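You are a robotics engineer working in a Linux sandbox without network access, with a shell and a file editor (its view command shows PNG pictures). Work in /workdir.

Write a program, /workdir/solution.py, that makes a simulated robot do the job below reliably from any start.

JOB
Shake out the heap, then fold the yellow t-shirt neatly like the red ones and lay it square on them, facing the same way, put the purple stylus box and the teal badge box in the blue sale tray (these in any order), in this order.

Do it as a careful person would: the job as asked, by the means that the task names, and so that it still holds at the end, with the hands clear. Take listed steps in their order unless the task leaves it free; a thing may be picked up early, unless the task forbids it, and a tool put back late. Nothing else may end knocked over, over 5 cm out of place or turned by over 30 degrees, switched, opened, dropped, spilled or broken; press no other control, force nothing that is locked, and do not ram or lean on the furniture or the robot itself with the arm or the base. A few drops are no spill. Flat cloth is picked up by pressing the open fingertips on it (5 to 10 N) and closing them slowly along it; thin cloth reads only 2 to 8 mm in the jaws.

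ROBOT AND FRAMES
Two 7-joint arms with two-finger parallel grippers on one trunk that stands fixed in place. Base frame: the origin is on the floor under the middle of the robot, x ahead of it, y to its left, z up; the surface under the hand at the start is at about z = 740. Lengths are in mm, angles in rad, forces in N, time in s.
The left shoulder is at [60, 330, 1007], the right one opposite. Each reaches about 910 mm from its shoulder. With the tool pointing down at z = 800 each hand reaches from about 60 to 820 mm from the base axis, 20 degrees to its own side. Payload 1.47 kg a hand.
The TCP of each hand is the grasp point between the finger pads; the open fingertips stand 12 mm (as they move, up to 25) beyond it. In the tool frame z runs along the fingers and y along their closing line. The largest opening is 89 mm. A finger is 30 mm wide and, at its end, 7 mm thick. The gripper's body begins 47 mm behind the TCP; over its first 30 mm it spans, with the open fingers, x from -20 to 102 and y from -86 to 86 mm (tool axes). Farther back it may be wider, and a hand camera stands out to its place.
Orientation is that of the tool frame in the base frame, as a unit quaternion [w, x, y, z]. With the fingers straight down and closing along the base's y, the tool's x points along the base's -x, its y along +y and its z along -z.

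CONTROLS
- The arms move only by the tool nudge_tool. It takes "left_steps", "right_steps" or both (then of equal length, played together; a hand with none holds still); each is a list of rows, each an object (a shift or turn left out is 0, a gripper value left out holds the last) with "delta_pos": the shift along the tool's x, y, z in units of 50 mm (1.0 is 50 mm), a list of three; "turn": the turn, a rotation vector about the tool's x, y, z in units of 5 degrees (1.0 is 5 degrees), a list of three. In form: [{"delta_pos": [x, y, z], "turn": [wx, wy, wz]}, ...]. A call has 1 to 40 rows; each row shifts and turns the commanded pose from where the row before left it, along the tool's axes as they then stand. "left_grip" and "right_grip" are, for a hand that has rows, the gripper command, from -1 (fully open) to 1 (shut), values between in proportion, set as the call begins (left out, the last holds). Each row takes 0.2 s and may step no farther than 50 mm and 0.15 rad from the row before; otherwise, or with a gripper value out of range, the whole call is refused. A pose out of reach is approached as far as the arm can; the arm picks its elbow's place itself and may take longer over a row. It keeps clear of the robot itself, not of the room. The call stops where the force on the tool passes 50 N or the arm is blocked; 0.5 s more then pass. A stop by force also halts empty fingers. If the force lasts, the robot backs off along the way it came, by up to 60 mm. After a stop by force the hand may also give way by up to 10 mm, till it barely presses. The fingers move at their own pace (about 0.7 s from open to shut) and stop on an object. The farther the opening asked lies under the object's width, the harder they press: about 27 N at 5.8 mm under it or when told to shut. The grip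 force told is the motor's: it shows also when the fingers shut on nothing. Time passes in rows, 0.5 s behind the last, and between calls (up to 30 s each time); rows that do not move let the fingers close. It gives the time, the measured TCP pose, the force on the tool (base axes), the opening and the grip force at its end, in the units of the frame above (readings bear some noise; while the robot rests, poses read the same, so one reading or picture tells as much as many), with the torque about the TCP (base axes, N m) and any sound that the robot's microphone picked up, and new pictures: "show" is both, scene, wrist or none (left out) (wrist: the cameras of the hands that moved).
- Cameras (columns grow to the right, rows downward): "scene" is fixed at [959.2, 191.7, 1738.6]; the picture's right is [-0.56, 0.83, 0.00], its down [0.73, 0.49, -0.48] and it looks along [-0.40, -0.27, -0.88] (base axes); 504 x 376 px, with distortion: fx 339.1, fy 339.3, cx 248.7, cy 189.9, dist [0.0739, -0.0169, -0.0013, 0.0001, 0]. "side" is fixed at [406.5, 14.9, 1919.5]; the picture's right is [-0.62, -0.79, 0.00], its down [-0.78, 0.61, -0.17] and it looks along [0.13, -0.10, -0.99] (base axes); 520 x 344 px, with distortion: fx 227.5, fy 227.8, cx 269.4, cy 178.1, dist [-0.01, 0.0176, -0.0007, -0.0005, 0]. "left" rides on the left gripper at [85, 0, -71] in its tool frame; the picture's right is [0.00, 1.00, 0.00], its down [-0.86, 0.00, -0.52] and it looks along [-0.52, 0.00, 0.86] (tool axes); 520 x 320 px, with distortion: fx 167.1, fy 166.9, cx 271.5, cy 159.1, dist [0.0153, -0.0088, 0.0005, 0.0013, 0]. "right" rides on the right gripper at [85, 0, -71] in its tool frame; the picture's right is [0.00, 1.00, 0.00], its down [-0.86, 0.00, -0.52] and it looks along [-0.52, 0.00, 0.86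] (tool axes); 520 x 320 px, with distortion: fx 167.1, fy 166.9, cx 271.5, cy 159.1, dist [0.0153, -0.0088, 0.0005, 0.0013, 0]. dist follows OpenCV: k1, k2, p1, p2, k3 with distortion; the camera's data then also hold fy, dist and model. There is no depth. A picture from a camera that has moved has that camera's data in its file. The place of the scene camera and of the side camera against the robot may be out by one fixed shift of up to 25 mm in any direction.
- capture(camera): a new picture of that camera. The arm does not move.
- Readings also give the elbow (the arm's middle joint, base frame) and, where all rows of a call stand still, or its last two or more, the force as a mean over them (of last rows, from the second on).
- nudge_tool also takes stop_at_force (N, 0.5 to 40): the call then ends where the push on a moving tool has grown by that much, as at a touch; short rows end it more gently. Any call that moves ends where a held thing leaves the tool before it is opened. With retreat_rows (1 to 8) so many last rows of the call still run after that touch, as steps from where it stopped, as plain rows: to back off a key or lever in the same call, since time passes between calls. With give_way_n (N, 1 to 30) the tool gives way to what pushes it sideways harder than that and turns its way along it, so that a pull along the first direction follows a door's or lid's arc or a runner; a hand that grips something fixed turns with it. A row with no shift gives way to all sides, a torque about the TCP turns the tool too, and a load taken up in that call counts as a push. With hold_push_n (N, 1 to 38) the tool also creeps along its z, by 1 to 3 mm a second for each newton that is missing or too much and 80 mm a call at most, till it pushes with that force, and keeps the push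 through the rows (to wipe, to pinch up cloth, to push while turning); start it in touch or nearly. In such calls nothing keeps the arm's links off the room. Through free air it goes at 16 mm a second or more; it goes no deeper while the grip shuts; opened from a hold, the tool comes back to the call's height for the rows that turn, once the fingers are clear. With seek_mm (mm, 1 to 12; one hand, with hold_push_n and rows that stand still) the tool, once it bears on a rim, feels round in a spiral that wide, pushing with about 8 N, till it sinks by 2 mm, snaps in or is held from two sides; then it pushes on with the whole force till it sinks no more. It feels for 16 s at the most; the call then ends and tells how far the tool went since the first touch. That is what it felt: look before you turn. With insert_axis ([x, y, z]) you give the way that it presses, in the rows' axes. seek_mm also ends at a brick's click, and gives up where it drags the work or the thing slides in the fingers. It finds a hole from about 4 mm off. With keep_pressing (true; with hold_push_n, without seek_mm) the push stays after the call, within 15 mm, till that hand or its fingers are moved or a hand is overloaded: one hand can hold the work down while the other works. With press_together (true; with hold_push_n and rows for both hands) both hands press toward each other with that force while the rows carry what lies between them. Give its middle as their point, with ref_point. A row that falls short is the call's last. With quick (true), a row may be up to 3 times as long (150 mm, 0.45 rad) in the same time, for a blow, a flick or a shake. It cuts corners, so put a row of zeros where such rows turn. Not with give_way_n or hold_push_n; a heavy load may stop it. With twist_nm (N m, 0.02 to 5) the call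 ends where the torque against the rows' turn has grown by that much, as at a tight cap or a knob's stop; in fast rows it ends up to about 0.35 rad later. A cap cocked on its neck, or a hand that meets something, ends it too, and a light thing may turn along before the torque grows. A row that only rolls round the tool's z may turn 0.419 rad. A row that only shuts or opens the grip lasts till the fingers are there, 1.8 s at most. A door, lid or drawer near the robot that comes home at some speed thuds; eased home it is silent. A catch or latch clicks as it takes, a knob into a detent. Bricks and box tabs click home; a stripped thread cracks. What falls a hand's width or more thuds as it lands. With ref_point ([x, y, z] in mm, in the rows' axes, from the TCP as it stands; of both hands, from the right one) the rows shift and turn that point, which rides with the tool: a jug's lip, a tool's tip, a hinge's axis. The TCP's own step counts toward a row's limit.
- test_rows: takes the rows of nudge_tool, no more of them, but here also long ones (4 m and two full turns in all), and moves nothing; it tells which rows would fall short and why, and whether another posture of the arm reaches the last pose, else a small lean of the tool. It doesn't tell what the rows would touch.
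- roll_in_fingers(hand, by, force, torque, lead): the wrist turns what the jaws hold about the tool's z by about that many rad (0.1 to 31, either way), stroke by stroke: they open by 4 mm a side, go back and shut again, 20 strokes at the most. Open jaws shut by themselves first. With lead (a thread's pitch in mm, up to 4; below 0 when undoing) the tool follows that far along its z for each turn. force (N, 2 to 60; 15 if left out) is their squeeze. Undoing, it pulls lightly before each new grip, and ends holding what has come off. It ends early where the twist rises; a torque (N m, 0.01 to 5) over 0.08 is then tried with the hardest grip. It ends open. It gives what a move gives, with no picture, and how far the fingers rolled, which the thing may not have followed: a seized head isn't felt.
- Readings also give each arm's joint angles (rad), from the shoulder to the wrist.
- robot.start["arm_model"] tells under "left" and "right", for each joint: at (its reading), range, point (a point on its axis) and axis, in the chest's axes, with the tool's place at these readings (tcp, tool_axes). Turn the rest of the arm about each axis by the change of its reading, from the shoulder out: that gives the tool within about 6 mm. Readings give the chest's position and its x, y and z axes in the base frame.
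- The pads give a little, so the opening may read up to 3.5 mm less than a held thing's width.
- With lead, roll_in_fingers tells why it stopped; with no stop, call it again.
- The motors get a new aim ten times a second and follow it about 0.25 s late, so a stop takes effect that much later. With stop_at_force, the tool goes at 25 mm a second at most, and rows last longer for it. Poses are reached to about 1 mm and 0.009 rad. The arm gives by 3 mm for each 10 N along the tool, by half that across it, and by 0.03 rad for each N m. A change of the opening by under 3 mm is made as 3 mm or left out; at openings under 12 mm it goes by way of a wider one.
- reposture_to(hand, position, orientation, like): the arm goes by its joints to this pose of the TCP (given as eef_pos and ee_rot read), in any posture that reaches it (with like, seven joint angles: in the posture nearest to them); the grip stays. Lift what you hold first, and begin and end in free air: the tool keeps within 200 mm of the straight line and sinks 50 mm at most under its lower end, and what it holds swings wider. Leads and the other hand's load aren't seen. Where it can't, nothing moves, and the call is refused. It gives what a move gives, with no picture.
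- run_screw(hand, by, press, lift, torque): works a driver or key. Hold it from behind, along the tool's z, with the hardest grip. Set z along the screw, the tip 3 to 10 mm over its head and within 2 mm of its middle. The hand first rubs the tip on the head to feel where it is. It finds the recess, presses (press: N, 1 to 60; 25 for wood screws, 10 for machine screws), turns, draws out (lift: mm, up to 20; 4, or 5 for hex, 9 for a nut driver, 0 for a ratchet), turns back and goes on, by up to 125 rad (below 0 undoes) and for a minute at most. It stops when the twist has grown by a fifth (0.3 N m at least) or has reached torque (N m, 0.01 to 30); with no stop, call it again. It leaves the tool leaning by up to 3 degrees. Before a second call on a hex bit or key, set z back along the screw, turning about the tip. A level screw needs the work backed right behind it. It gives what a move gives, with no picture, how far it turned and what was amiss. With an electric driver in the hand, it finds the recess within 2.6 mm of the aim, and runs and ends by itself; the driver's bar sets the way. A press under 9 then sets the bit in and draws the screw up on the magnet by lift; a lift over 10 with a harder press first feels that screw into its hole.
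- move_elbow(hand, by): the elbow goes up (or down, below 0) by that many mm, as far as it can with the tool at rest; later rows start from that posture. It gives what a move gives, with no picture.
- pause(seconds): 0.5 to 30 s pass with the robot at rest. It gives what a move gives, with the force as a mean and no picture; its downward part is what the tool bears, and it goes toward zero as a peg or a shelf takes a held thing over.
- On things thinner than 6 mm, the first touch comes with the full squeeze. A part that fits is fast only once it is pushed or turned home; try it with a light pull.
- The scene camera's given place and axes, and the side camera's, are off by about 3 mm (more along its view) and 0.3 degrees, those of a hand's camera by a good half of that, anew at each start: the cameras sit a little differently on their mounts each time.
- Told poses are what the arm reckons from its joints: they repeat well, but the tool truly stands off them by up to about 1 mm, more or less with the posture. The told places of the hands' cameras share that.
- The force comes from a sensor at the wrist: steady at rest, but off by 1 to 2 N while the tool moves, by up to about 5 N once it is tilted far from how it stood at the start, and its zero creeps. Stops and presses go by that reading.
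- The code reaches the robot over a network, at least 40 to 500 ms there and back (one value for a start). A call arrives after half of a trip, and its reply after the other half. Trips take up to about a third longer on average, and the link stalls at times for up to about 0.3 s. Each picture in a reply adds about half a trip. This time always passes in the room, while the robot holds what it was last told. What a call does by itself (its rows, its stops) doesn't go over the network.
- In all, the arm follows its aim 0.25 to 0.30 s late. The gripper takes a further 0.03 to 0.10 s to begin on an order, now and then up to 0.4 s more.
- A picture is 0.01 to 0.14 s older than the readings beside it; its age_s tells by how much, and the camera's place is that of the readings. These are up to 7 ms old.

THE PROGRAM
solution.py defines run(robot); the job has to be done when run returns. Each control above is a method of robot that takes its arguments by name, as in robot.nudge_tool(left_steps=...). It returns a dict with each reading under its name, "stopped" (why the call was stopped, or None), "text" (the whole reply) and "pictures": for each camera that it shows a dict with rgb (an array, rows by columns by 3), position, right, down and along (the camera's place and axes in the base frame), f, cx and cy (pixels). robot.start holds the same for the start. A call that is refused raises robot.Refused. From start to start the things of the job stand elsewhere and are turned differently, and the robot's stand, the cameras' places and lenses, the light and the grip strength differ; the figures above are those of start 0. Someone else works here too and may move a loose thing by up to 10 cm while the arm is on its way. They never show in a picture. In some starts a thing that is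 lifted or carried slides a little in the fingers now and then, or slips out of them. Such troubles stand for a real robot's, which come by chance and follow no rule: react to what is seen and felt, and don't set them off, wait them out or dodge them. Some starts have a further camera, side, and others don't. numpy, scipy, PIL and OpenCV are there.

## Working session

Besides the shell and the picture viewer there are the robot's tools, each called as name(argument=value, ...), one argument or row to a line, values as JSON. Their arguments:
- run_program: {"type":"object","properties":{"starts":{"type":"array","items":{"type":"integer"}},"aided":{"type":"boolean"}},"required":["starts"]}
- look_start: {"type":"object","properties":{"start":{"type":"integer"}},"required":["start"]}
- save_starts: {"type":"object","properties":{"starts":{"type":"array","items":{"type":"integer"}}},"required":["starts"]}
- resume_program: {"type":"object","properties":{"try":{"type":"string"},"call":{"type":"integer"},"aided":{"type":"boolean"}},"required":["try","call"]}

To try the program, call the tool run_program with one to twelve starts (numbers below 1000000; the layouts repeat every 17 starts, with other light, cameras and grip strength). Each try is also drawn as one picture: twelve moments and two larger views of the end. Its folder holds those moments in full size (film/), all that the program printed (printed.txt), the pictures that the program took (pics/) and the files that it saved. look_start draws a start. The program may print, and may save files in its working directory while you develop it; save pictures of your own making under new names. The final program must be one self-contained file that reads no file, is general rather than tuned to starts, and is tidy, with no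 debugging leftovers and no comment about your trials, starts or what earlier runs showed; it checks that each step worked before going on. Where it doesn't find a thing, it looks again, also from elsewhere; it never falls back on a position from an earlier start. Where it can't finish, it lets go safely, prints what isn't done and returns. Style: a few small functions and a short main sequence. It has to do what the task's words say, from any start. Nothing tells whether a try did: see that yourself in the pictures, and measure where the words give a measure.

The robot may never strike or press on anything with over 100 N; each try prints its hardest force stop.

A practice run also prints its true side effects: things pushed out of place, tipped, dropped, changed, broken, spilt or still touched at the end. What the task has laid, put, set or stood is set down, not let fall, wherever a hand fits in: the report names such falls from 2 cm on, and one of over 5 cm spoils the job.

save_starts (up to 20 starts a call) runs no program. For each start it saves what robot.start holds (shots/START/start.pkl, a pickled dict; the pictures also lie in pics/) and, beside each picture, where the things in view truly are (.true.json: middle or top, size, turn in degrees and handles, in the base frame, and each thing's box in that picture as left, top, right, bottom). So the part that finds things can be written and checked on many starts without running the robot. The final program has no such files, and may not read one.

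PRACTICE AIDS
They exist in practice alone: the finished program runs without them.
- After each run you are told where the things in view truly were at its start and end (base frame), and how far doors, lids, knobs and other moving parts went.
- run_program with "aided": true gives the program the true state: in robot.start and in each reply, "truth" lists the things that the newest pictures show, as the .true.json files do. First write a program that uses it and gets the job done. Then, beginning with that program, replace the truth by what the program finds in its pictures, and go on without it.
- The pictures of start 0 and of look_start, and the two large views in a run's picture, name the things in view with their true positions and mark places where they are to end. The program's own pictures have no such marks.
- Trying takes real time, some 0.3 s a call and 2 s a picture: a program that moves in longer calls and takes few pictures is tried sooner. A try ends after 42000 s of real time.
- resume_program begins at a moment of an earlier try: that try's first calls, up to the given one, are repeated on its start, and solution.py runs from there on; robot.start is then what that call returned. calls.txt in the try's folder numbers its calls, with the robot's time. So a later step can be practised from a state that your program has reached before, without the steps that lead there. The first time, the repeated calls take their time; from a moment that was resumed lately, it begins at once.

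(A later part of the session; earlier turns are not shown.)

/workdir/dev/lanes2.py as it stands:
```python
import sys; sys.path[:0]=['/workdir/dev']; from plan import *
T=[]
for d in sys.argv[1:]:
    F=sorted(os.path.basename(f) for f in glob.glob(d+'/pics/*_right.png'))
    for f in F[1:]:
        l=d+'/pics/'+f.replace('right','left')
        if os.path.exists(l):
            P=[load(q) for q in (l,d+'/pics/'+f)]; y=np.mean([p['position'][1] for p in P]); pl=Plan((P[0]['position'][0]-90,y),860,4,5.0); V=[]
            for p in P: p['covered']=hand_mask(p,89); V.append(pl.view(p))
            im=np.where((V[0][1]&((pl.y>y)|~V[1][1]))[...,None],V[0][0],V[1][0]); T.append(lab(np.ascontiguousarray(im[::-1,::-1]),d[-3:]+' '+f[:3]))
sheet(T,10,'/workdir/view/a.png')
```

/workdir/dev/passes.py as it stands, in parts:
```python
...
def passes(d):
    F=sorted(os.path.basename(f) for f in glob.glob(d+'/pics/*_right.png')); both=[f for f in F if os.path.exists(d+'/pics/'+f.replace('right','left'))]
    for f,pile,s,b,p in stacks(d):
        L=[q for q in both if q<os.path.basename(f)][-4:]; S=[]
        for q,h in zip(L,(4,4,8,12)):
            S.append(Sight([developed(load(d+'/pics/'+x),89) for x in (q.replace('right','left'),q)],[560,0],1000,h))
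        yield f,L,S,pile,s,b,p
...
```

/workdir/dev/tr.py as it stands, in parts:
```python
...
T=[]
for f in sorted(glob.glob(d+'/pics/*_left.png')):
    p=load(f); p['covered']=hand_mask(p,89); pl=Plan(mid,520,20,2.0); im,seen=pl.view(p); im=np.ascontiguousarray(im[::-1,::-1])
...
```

```bash
cd /workdir; sed -n 760,1080p solution.py
```

```text
def next_pair(sight, hem, held, by_both):
    """The two tips to spread the shirt by.

    These are the one that hung lowest and the one that was taken last; the shoulders, which lets a tucked hem hang out;
    or, with nothing to go by, the two that lie farthest apart.
    """
    if hem:
        return [sight.nearest(hem.at([175 * side, 408])) for side in (-1, 1)]
    kept = sight.farthest(sight.middle) if held is None else sight.nearest(1.4 * held - 0.4 * sight.middle)
    return [sight.tip(sight.outline[:, 0]) if by_both else sight.farthest(kept), kept]


def hem_grips(hem, way, turn):
    """Grips just inside the hem's corners; way is the side of the cut that the left hand takes."""
    grips = {}
    for hand in HANDS:
        side = way * SIDE[hand]
        point = hem.at(hem.hem_corner(side) + [-19 * side, 6])
        grips[hand] = pinch_pose(hand, point, heading_for(hand, point, hem.angle + 90, turn), 0)
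    return grips


def lay_from_hem(arms, room, grips):
    """Shakes the shirt by its hem and lays it away from the robot."""
    pinch(arms, grips)
    line, x, y = Line(grips), room.near, room.line
    stations = line.rising(x + 200, y, 520)
    line.span = min(line.span + 22, 318)
    stations += line.shaking(x + 170, x - 10, y, 590) + [line.at(x - 15, y, 505), line.at(x + 42, y, 420), line.at(x + 424, y, 40)]
    line.span -= 5
    carry(arms, stations + [line.at(x + 455, y, 10), line.at(x + 455, y, 3)], [550] * 4 + [700] * 5 + [110, 200, 280, 150, 50])
    release(arms, HANDS, 26)


def turn_hem(arms, room, grips, angle):
    """Lays the hem down fore and aft, so that the hands can take its corners the other way round."""
    pinch(arms, grips)
    line, x, way = Line(grips), 510, np.sign(90 - angle)
    line.span = min(line.span, 314)
    y = np.clip(20 * way, room.lane - 120, room.lane + 120)
    carry(arms, line.rising(x, y - 170 * way, 500, angle) + [line.at(x, y - 190 * way, 200, angle), line.at(x, y - 25 * way, 35, angle), line.at(x, y, 3, angle)],
          [500] * 4 + [350, 280, 100])
    release(arms, HANDS)


def work_from_hem(arms, room, hem, face_down):
    """Lays the shirt out face down by its hem; where the hands would have to cross for that, it only turns it. Tells which it did."""
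    way = -1 if face_down else 1
    turn = wrap(90 - 90 * way - hem.angle)
    if abs(turn) < 115:
        lay_from_hem(arms, room, hem_grips(hem, way, turn))
        return "laid"
    angle = 0 if (turn > 0 if abs(turn) < 160 else room.lane < 0) else 180
    turn_hem(arms, room, hem_grips(hem, -way, wrap(turn + 180) + angle - 90), angle)
    return "turned"


def ready_to_fold(shirt, room, leniency):
    placed = abs(wrap(shirt.angle - 180)) < 10 and distance(shirt.at(NECK * [0, 1]), [room.near + 15, room.line]) < 50
    return placed and lies_flat(shirt, leniency) and not shirt.shows_print()


def shake_out(arms, room):
    """Works the shirt open till it lies flat on its face with the collar toward the robot.

    What hangs lowest is a corner, so each spread gives a better pair of points for the next, till the whole hem shows.
    Then it is laid out by hem and shoulders in turn. Where that leads nowhere, it is trailed and begun afresh.
    """
    last, moves, failures = (None, False), [], 0
    for count in range(MOST_MOVES):
        sight = find_shirt(arms, room)
        hem, before = find_hem(sight), moves[-1] if moves else None
        if hem and before == "laid" and ready_to_fold(fit_shirt(hem), room, count / MOST_MOVES):
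            return fit_shirt(hem)
        if hem and hem.hem_length() < 325 and set(moves) <= {"spread"} and len(moves) < 5:
            hem = None
        pair = next_pair(sight, hem, *last)
        hopeful = failures < 2 and abs(sight.middle[1] - room.lane) < 260 and moves.count("laid") < 4 and len(moves) < 14
        try:
            if hopeful and hem and room.clear(hem.at([HEM, -HEM])).all() and (before != "laid" or hem.face_up()):
                moves.append(work_from_hem(arms, room, hem, before == "turned" or not hem.face_up()))
                last = None, False
            elif hopeful and distance(*pair) > 200 and room.clear(pair).all():
                last = spread(arms, room, sight, pair)
                moves.append("spread")
            else:
                last, moves = trail(arms, room, sight), []
            failures = 0
        except Trouble:
            failures += 1
            last = last if lay_down(arms, room) else (None, False)
    raise Trouble("the shirt could not be spread out flat")


def lay_down(arms, room):
    """Lets go of the cloth; a hand that has lifted it brings it down in the lane first. Tells whether the cloth stayed where it was."""
    lifted = [hand for hand in HANDS if 0.8 < arms.width(hand) < 20 and arms.pose[hand][2] > TABLE + 90]
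    clear_hands(arms, [hand for hand in HANDS if hand not in lifted])
    if lifted:
        span = min(240, distance(arms.tip("left"), arms.tip("right")))
        spots = {hand: np.array([room.near + 250, room.lane + span / 2 * SIDE[hand]]) for hand in lifted}
        arms.attempt({hand: [pose(spot + [120, 0], arms.pose[hand][2] - TABLE, arms.pose[hand][3]), pose(spot, 40, arms.pose[hand][3])]
                      for hand, spot in spots.items()}, 300)
        clear_hands(arms, lifted)
    return not lifted


# ---------------------------------------------------------------- folding and stacking

def side_of(hand):
    """The side of the cut that lies toward a hand when the collar is toward the robot."""
    return -SIDE[hand]


def fold_side(arms, shirt, far, crease):
    """Folds one side onto the back along a line of the cut: one hand takes the hem's corner, the other the sleeve."""
    near, side, ahead = HANDS[far == "left"], side_of(far), wrap(shirt.angle - 180)
    level = shirt.extreme([side, -2], HEM * side, 45)[1]
    corner = np.array([shirt.flank(side, level + 25, level + 70) - 6, level + 22])
    u, v = shirt.cuff(side)
    sleeve = np.array([min(u - 16, 222), np.clip(v, 330, 362)])
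    grips = {far: pinch_pose(far, shirt.at(corner * [side, 1]), ahead), near: tilted(shirt.at(sleeve * [side, 1]), 0.5, ahead + 45 * SIDE[far], 26)}
    ways = {far: (2 * (corner[0] - crease) - 22, 9, 36, np.zeros(2)), near: (2 * (sleeve[0] - crease) - 76, 11, 72, np.array([0, -14]))}
    fold_over(arms, grips, -side * shirt.axes[0], ways)


def fold_in_half(arms, sight, strip):
    """Folds the hem end over onto the collar end; the hands come upright on the way."""
    outline, grips, ways = strip.local(sight.outline), {}, {}
    for hand in HANDS:
        inset, heading = max(strip.width / 2 - 30, 66) * SIDE[hand], strip.angle + 90 * SIDE[hand]
        end = np.median(outline[(outline[:, 0] > 0) & (np.abs(outline[:, 1] - inset) < 15), 0])
        grips[hand] = pinch_pose(hand, strip.at(end - 7, inset), heading, 1)
        ways[hand] = strip.length - 12, TABLE + 24 - grips[hand][2], 36, [heading, 0] - grips[hand][3:]
    fold_over(arms, grips, -toward(strip.angle), ways, 50)


def squared(sight, length, width, leeway, step):
    """The block that the shirt makes, if it has the size that it should and nothing sticks out by more than the leeway."""
    block = Block(sight.outline)
    if abs(block.width - width) > 24 or abs(block.length - length) > leeway or block.beyond(sight.outline).max() > leeway:
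        raise Trouble(f"the shirt is not square after {step}")
    return block


def fold(arms, room, shirt):
    """Folds the shirt that lies on its face: both sides, then in half. Gives the block that it then makes.

    The strip is made narrower than the pile, as it widens again in folding and stacking.
    """
    fold_side(arms, shirt, "right", STRIP_WIDTH / 2 + 10)
    shirt = fit_shirt(Frame(look_at_lane(arms, room), shirt.origin, shirt.angle), EDGE[:, 0] < 60)
    if max(shirt.flank(1, level, level + 60) for level in range(10, 380, 60)) > STRIP_WIDTH / 2 + 44:
        raise Trouble("the shirt's side did not fold in")
    fold_side(arms, shirt, "left", np.clip(STRIP_WIDTH - shirt.flank(1, 170, 330), 82, 96))
    sight = look_at_lane(arms, room, 8)
    fold_in_half(arms, sight, squared(sight, NAPE[1] + 8, STRIP_WIDTH, 26, "folding its sides"))
    return squared(look_at_lane(arms, room, 12), FOLDED_LENGTH, STRIP_WIDTH + 8, 42, "folding it in half")


def stack(arms, pack, pile):
    """Lifts the folded shirt by its far edge and rolls it down onto the pile, toward the robot, which turns it face up."""
    inset, edge = max(pack.width / 2 - 28, 72), pack.length / 2

    def station(block, ahead, height, left=0):
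        return {hand: tilted(block.at(ahead, left + inset * SIDE[hand]), height, block.angle - 90, 28 * (hand == "left")) for hand in HANDS}

    pinch(arms, station(pack, edge - 7, 1), 50)
    start, left, hang = pile.length / 2 + 14, 4, FOLDED_LENGTH
    top = PILE_HEIGHT + hang + 40
    carry(arms, [station(pack, edge - 60, 125), station(pack, edge - 150, hang + 20), station(pack, edge - 150, top)]
          + [station(pile, start, top, left)] * 3, [220, 250, 250, 300, 300, 300])
    carry(arms, [station(pile, start - hang * back, PILE_HEIGHT + hang * up, left) for back, up in ((0.0, 1.0), (0.37, 0.70), (0.70, 0.35), (0.88, 0.08))],
          [120, 170, 170, 130])
    sweep_off(arms, {hand: -34 * toward(pile.angle) for hand in HANDS})


def collar_offset(sight, pack):
    """How far the dark seam of the neckline lies from the middle of the folded shirt."""
    shade = np.log(sight.views[0][0].sum(-1))
    seam = np.clip(ndimage.gaussian_filter(shade, 2.5) - ndimage.gaussian_filter(shade, 0.5), -0.04, 0.04)
    depth, breadth = toward(np.linspace(-72, 72, 40))[..., None]

    def contrast(shift):
        arc = pack.at(pack.length / 2 + shift[0] - 58 * depth, shift[1] + 62 * breadth)
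        return sight.plan.sample(seam, arc).mean() - abs(shift[1]) / 8000

    return abs(max(itertools.product(range(-22, 23, 2), range(-50, 51, 2)), key=contrast)[1])


def check_stack(arms, room, leeway):
    """Looks whether the shirt is square, face up with its collar in the middle, and has its four edges over those of the pile."""
    arms.move({"left": [arms.shifted("left", dz=60), room.aside("left")]})
    pile = room.pile
    sight = Sight([look_down(arms, "right", pile.middle, 440)], pile.middle, 600, PILE_HEIGHT + 22)
    pack = squared(sight, FOLDED_LENGTH, FOLDED_WIDTH, 15, "laying it on the pile")
    if sight.ink.sum() < 400 or collar_offset(sight, pack) > leeway + 6:
        raise Trouble("the shirt does not lie face up with its collar in the middle")
    outline, (rgb, seen) = pile.local(sight.outline), sight.views[0]
    edges = np.array([outline.max(0), -outline.min(0)]) - [FOLDED_LENGTH / 2 + 5, FOLDED_WIDTH / 2 + 5]
    miss = max(np.abs(edges).max(), abs(pack.width - FOLDED_WIDTH))
    bare = red(*np.moveaxis(rgb, -1, 0)) & seen & ~sight.mask & (pile.beyond(sight.plan.points[..., :2]) < 60)
    if miss > leeway or abs(pack.angle - pile.angle) > 7 or ndimage.binary_erosion(bare, iterations=5).any():
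        raise Trouble("the shirt does not lie square on the pile")


def put_shirt_away(arms):
    """Shakes out, folds and stacks the shirt; if that does not come out neat, it starts again from the shaking."""
    room = Room(find_pile(arms), find_tray(arms))
    for leeway in (14, 17, 19, 20, 20):
        shirt = shake_out(arms, room)
        try:
            pack = fold(arms, room, shirt)
            room = Room(find_pile(arms, [room.pile.middle]), room.tray)
            stack(arms, pack, room.pile)
            return check_stack(arms, room, leeway)
        except Trouble as trouble:
            last_trouble = trouble
            lay_down(arms, room)
    raise last_trouble


# ---------------------------------------------------------------- boxes

def locate_box(arms, name, guesses=()):
    """Looks down on one point after another till the box shows."""
    for point in [*guesses, *half_of_table("left")]:
        found = find_box(look_down(arms, "left", point, 400), name)
        if found is not None:
            return found
    raise Trouble(f"the {name} is not in sight")


def box_grip(name, middle, angle, tray):
    """The heading and span of a grip across the box, or along it where a finger would come too near the tray."""
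    _, length, width, _ = BOXES[name]
    fingers = [middle + side * (width / 2 + 25) * toward(angle + 90) + end * 15 * toward(angle) for side in (-1, 1) for end in (-1, 1)]
    heading, span = (angle, width) if tray.beyond(fingers).min() > 8 else (angle + 90, length)
    return heading_for("left", middle, heading), span


def touch_down(arms, hand, at, force=4):
    """Lowers a hand from above a pose till it meets something. Gives the fingertips' height there."""
    arms.attempt({hand: at}, 25, stop_at_force=force)
    return arms.tip(hand)[2] - TABLE


def pick_box(arms, name, middle, angle, tray):
    """Takes a box from above. Gives the jaws' span on it."""
    heading, span = box_grip(name, middle, angle, tray)
    found = find_box(photograph(arms, {"left": pose(middle, 110, heading)})[0], name)
    if found is None or distance(found[0], middle) > 40:
        raise Trouble(f"the {name} is no longer where it was")
    middle, angle = found
    heading, span = box_grip(name, middle, angle, tray)
    arms.move({"left": [pose(middle, 70, heading), pose(middle, 48, heading)]}, [400, 150], min(span + 28, JAWS))
    if touch_down(arms, "left", pose(middle, 13, heading)) > 17:
        raise Trouble(f"a finger met something beside the {name}")
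    arms.move({"left": [arms.pose["left"]] * 3 + [pose(middle, 40, heading), pose(middle, 63, heading)]}, [100, 100, 100, 120, 200], span - 5)
    check_box(arms, name, span)
    return span


def check_box(arms, name, span):
    if abs(arms.width("left") - span) > 4.4 or arms.reply["left_grasp_force"] < 5:
        raise Trouble(f"the {name} is not in the hand")


def place_box(arms, name, span, tray, side):
    """Sets the box down in one half of the tray, with its long side along the tray's axis."""
    slot = tray.at(0, 33 * side)
    heading = heading_for("left", slot, tray.angle + (90 if span == BOXES[name][1] else 0))
    arms.move({"left": [pose(slot, 63, heading), pose(slot, 56, heading)]}, [200, 60])
    check_box(arms, name, span)
    if touch_down(arms, "left", pose(slot, 12, heading), 3) > 36:
        raise Trouble(f"the {name} met something above the tray's floor")
    arms.move({"left": [arms.pose["left"]] * 2 + [pose(slot, 60, heading), pose(slot, 120, heading)]}, [100, 100, 120, 400], span + 10)


def put_aside(arms, tray):
    """Frees the left hand; a box that it holds is set down on the table beside the tray."""
    heading = arms.pose["left"][3]
    if arms.width("left") > 15 and arms.reply["left_grasp_force"] > 5:
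        spot = [450, tray.middle[1] - 220]
        arms.attempt({"left": [pose(arms.pose["left"], 90, heading), pose(spot, 90, heading), pose(spot, 45, heading)]}, 200)
        touch_down(arms, "left", pose(spot, 2, heading), 3)
    arms.attempt({"left": [arms.pose["left"]] * 2 + [pose(arms.pose["left"], 130, heading)]}, [100, 100, 200], min(arms.width("left") + 12, JAWS))


def sell_box(arms, name, side):
    """Puts a box in the tray and looks whether it is there; if not, it starts again from where the box is now."""
    guesses = []
    for tries_left in range(5, -1, -1):
        tray = find_tray(arms)
        middle, angle = locate_box(arms, name, guesses)
        if tray.beyond(middle) < -25:
            return
        if tries_left:
            try:
                place_box(arms, name, pick_box(arms, name, middle, angle, tray), tray, side)
                guesses = [tray.middle]
            except Trouble:
                put_aside(arms, tray)
    raise Trouble("it did not stay in the hand or in the tray")


# ---------------------------------------------------------------- the job

def run(robot):
    arms = Arms(robot)
    steps = [("shaking out, folding and stacking the yellow t-shirt", put_shirt_away, ())]
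    steps += [(f"putting the {name} in the tray", sell_box, (name, side)) for name, side in zip(BOXES, (-1, 1))]
    for title, step, details in steps:
        try:
            step(arms, *details)
        except (Trouble, robot.Refused) as trouble:
            print(f"Not done: {title} ({trouble})")
            clear_hands(arms)
```

```bash
cd /workdir; for d in runs/023_start*; do echo "$d $(wc -l < $d/calls.txt) calls; printed: $(wc -c < $d/printed.txt)"; done; head -30 runs/023_start209/calls.txt | cut -c1-220; grep -il -E 'thud|slip|left the|stopped' runs/023_*/calls.txt
```

```text
runs/023_start203 244 calls; printed: 0
runs/023_start209 101 calls; printed: 0
runs/023_start212 270 calls; printed: 0
runs/023_start214 422 calls; printed: 0
runs/023_start216 157 calls; printed: 0
runs/023_start217 71 calls; printed: 0
runs/023_start218 183 calls; printed: 0
runs/023_start221 190 calls; printed: 0
runs/023_start223 181 calls; printed: 0
runs/023_start224 103 calls; printed: 0
runs/023_start228 108 calls; printed: 0
runs/023_start230 201 calls; printed: 0
1 3.8 s reposture_to
2 7.3 s reposture_to
3 8.6 s nudge_tool
4 10.1 s nudge_tool
5 12.7 s nudge_tool
6 15.2 s nudge_tool
7 17.8 s nudge_tool
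8 19.9 s nudge_tool
9 21.9 s nudge_tool
10 24.5 s nudge_tool
11 31.4 s nudge_tool
12 33.5 s nudge_tool
13 36.2 s nudge_tool
14 38.8 s nudge_tool
15 41.4 s nudge_tool
16 44.5 s nudge_tool
17 46.5 s nudge_tool
18 51.3 s nudge_tool
19 53.4 s nudge_tool
20 56.0 s nudge_tool
21 58.3 s nudge_tool
22 64.3 s nudge_tool
23 66.9 s nudge_tool
24 72.4 s nudge_tool
25 77.5 s nudge_tool
26 79.6 s nudge_tool
27 81.6 s nudge_tool
28 84.4 s nudge_tool
29 90.4 s nudge_tool
30 93.6 s nudge_tool
```

```bash
cd /workdir; python3 - <<'E'
import cv2,numpy as np,glob
a=cv2.imread('runs/023_start209/film/11_290s.png'); print(a.shape)
h,w=a.shape[:2]
c=a[int(.33*h):int(.63*h),int(.14*w):int(.42*w)]
cv2.imwrite('/tmp/c209.png',cv2.resize(c,None,fx=900/c.shape[1],fy=900/c.shape[1],interpolation=cv2.INTER_CUBIC))
E
python3 dev/lanes2.py runs/023_start203 runs/023_start221; cp view/a.png /tmp/l203_221.png
python3 dev/lanes2.py runs/023_start214; cp view/a.png /tmp/l214.png
for d in runs/023_start*; do echo $d; ls $d/pics | grep -v json | awk -F_ '{a[$1]=a[$1] substr($2,1,1)} END{n=asorti(a,k); for(i=1;i<=n;i++) printf "%s ", a[k[i]]; print ""}' 2>/dev/null || true; done
```

```text
(400, 640, 3)
runs/023_start203
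lrss r l lr r lr lr lr lr lr lr lr lr lr lr lr lr lr lr lr lr lr lr lr lr lr lr lr lr lr lr lr lr lr lr lr lr lr lr lr r r l l l l l l l l l l 
runs/023_start209
lrss r l lr r lr lr lr lr lr lr lr lr lr lr lr r r l l l l l l l l l l 
runs/023_start212
lrss r l lr r lr lr lr lr lr lr r r lr r lr lr lr lr lr lr lr lr lr lr lr lr lr lr lr lr r r lr r lr lr lr lr lr lr lr lr lr lr lr lr r r l l l l l l l l l l l 
runs/023_start214
lrss r l lr r lr lr lr lr lr lr lr lr lr lr r lr lr lr lr lr lr lr lr lr lr r r lr r lr lr lr lr lr lr lr lr lr lr lr lr lr r r lr r lr lr lr lr lr lr lr lr lr lr lr lr lr lr lr lr lr lr lr lr lr lr lr lr r r l l l l l l l l l l 
runs/023_start216
lrss r l lr r lr lr lr lr lr lr lr lr lr lr r r lr r lr lr lr lr lr lr lr lr r r l l l l l l l l l l 
runs/023_start217
lrss r l lr r lr lr lr lr lr lr r r l l l l l l l l l l l 
runs/023_start218
lrss r l lr r lr lr lr lr lr lr lr lr lr lr lr lr lr lr r r lr r lr lr lr lr lr lr lr lr r r l l l l l l l l l l l 
runs/023_start221
lrss r l lr r lr lr lr lr lr lr lr lr lr lr lr lr lr lr lr lr lr lr lr lr lr lr lr lr r r l l l l l l l l l l 
runs/023_start223
lrss r l lr r lr lr lr lr lr lr lr lr r r lr r lr lr lr lr lr lr lr lr lr lr lr lr r r l l l l l l l l l l l l l l 
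runs/023_start224
lrss r r l lr r lr lr lr lr lr lr lr lr lr lr r r l l l l l l l l l l l l l 
runs/023_start228
lrss r l lr r lr lr lr lr lr lr lr lr lr lr lr r r l l l l l l l l l l l 
runs/023_start230
lrss r l lr r lr lr lr lr lr lr r r lr r lr lr lr lr lr lr lr lr lr lr lr lr lr lr lr lr lr lr r r l l l l l l l l l l l l l 
```

View /tmp/c209.png

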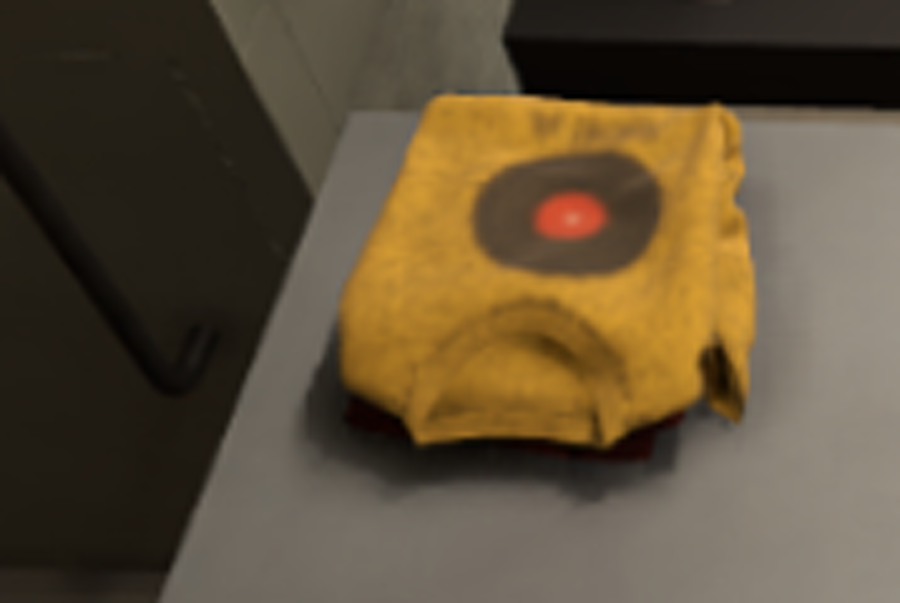

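View /tmp/l203_221.png

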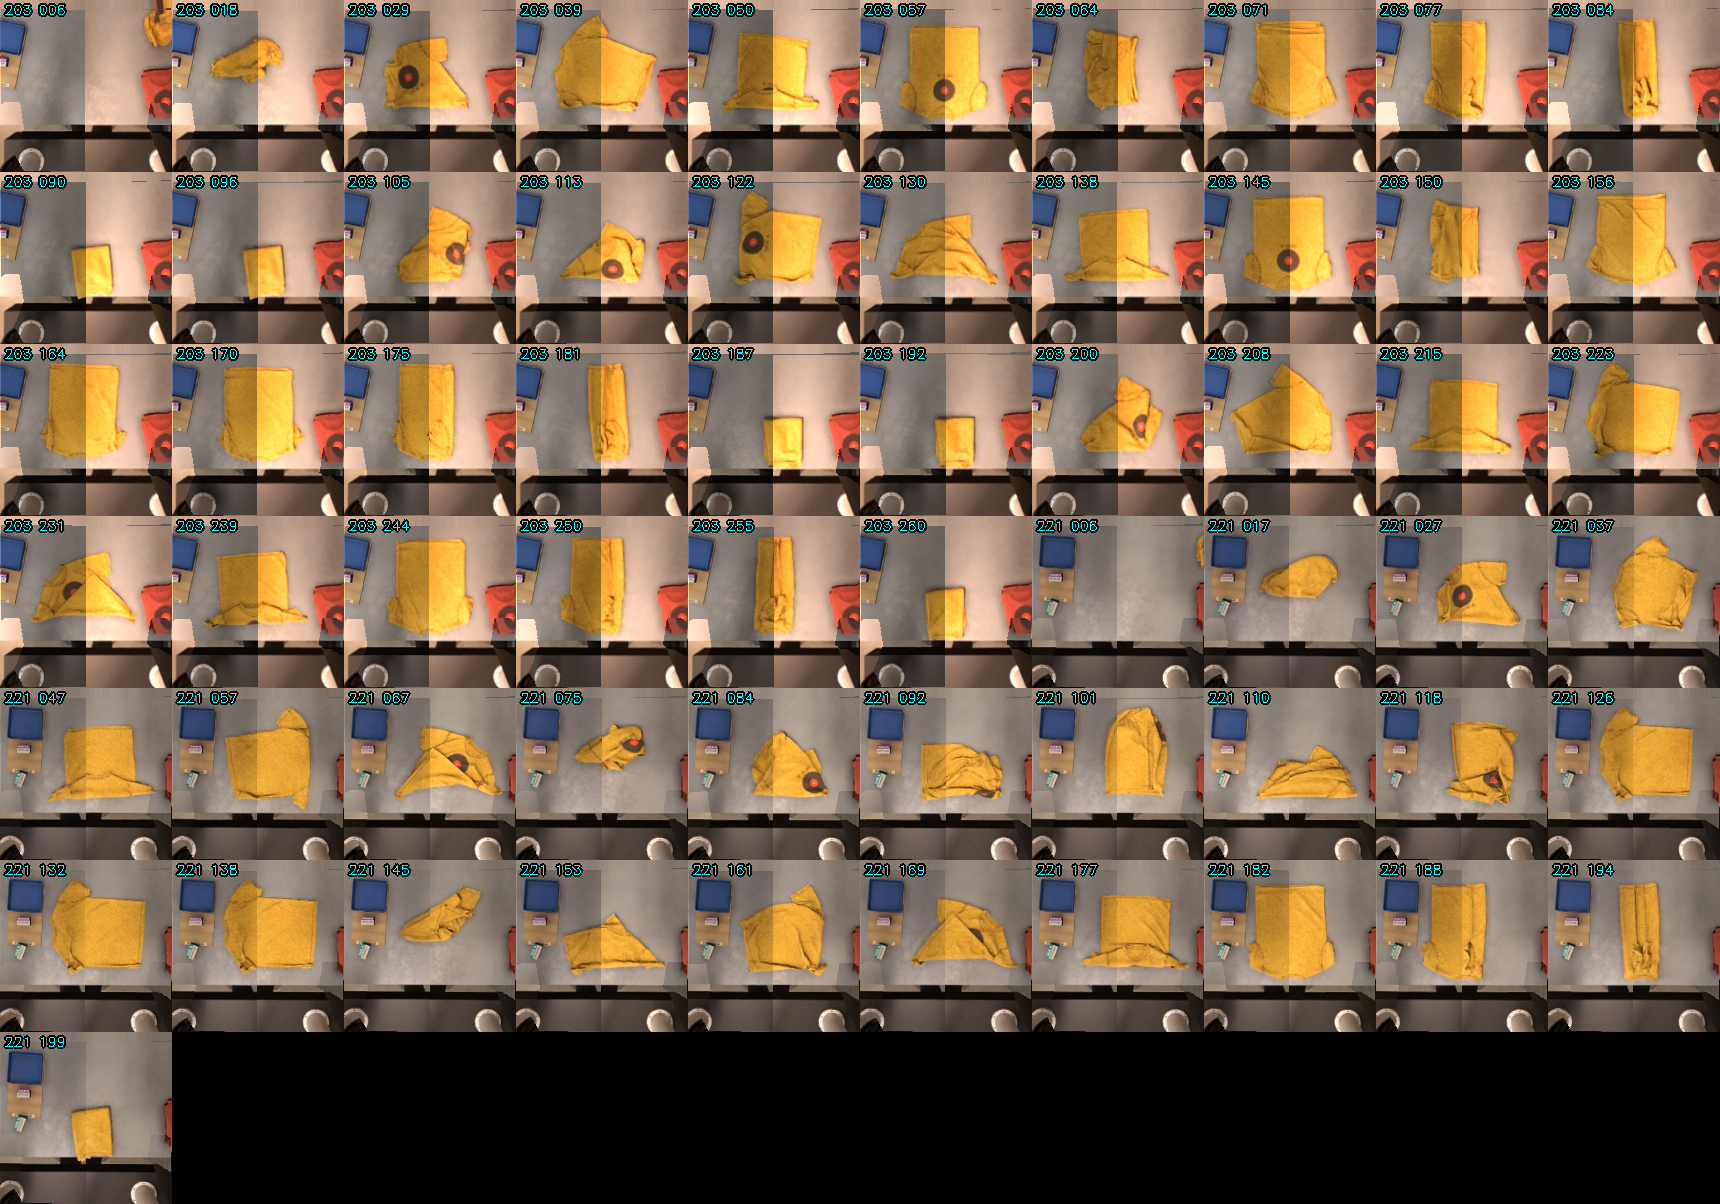

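View /tmp/l214.png

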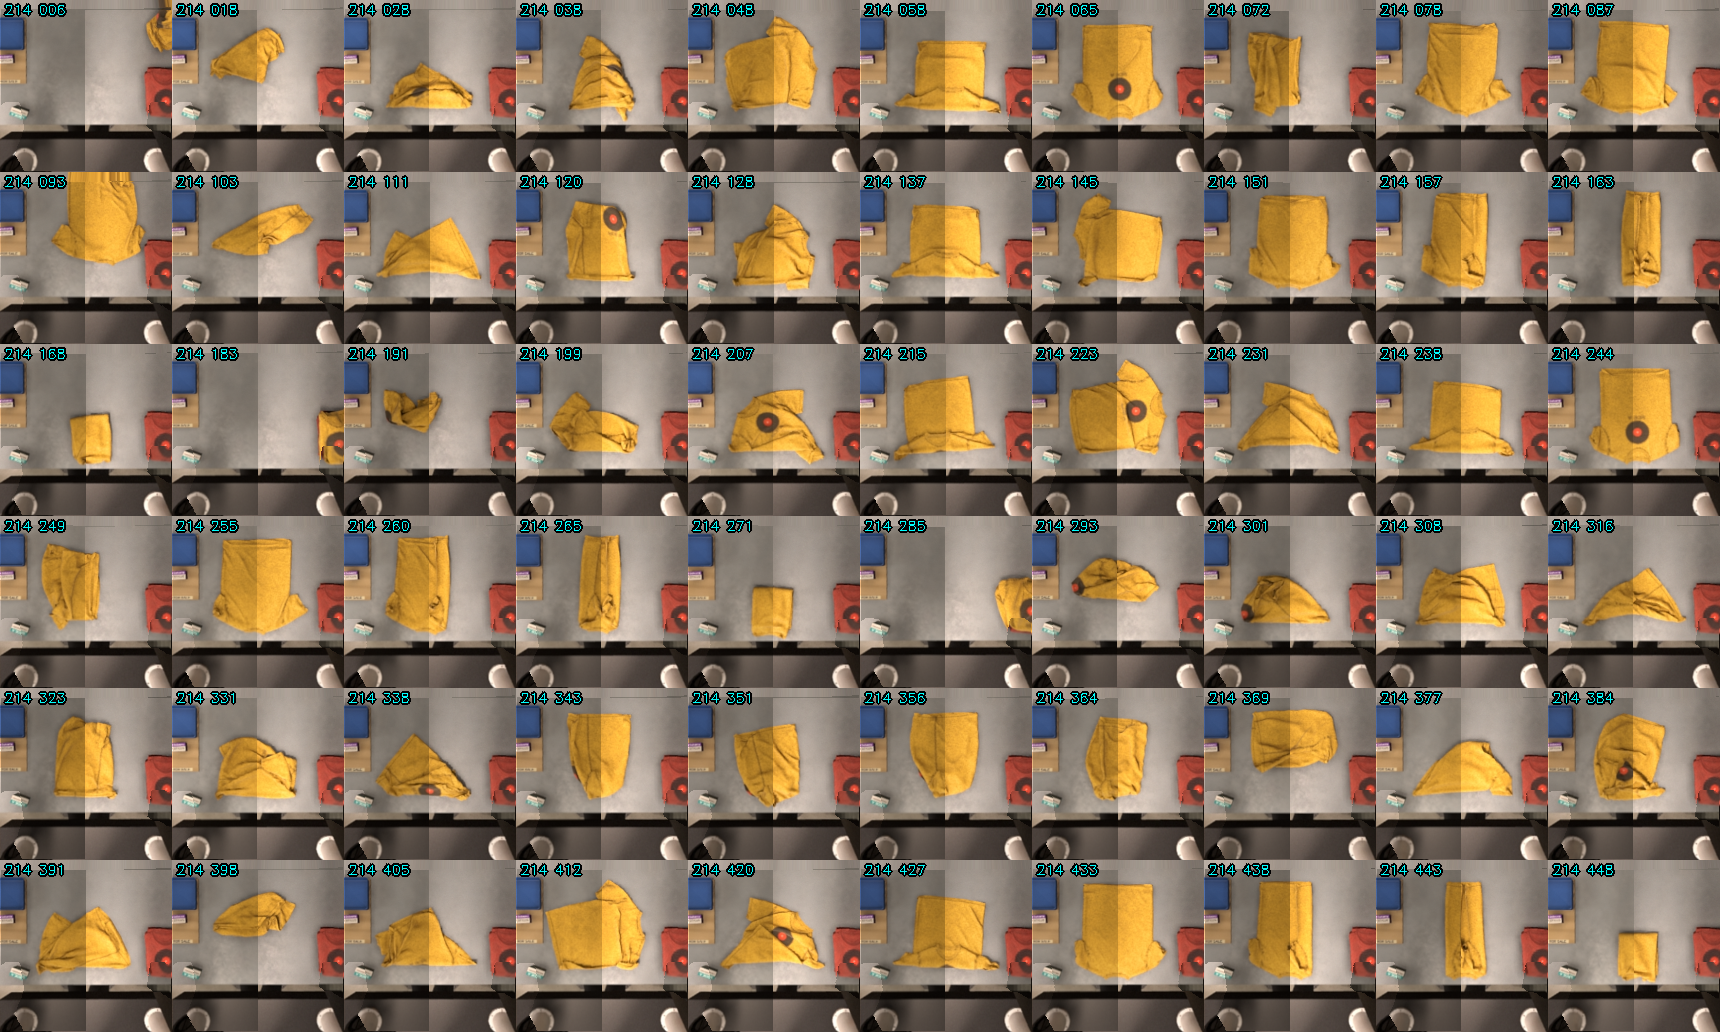

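```bash
cd /workdir; python3 - <<'E'
import cv2,numpy as np,glob,os
T=[]
for d in sorted(glob.glob('runs/023_start*')):
    f=sorted(glob.glob(d+'/film/*.png'))[-1]
    a=cv2.imread(f); h,w=a.shape[:2]
    b,g,r=[a[...,k].astype(float) for k in range(3)]
    m=((b<0.42*r)&(g>0.62*r)&(r>90)).astype(np.uint8); m[:,w//2:]=0; m[int(.8*h):]=0
    m=cv2.morphologyEx(m,cv2.MORPH_CLOSE,np.ones((5,5)))
    n,l,s,c=cv2.connectedComponentsWithStats(m); k=1+s[1:,4].argmax()
    x,y=s[k,0]+s[k,2]/2,s[k,1]+s[k,3]/2+4
    p=cv2.getRectSubPix(a,(130,110),(float(x),float(y)))
    p=cv2.resize(p,None,fx=3.3,fy=3.3,interpolation=cv2.INTER_CUBIC)
    p=np.clip(255*(p/255.)**0.8,0,255).astype(np.uint8)
    cv2.putText(p,d[-3:],(5,22),0,.7,(255,255,0),2); T.append(p)
cv2.imwrite('/tmp/obl23.png',np.vstack([np.hstack(T[i:i+4]) for i in (0,4,8)]))
R=[]
for s in (223,224,230,212,217,218,228):
    d=f'runs/023_start{s}'
    last=int(os.path.basename(sorted(glob.glob(d+'/pics/*_right.png'))[-1])[:3])
    L=[f for f in sorted(glob.glob(d+'/pics/*_left.png')) if int(os.path.basename(f)[:3])>last]
    row=[]
    for f in L:
        a=cv2.imread(f)[0:240,150:390]; a=cv2.resize(a,(130,130),interpolation=cv2.INTER_AREA)
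        cv2.putText(a,f'{s} {os.path.basename(f)[:3]}',(2,12),0,.4,(255,255,0),1); row.append(a)
    row+= [np.zeros((130,130,3),np.uint8)]*(14-len(row)); R.append(np.hstack(row))
cv2.imwrite('/tmp/box23.png',np.vstack(R))
E
```

```text
(no output)
```

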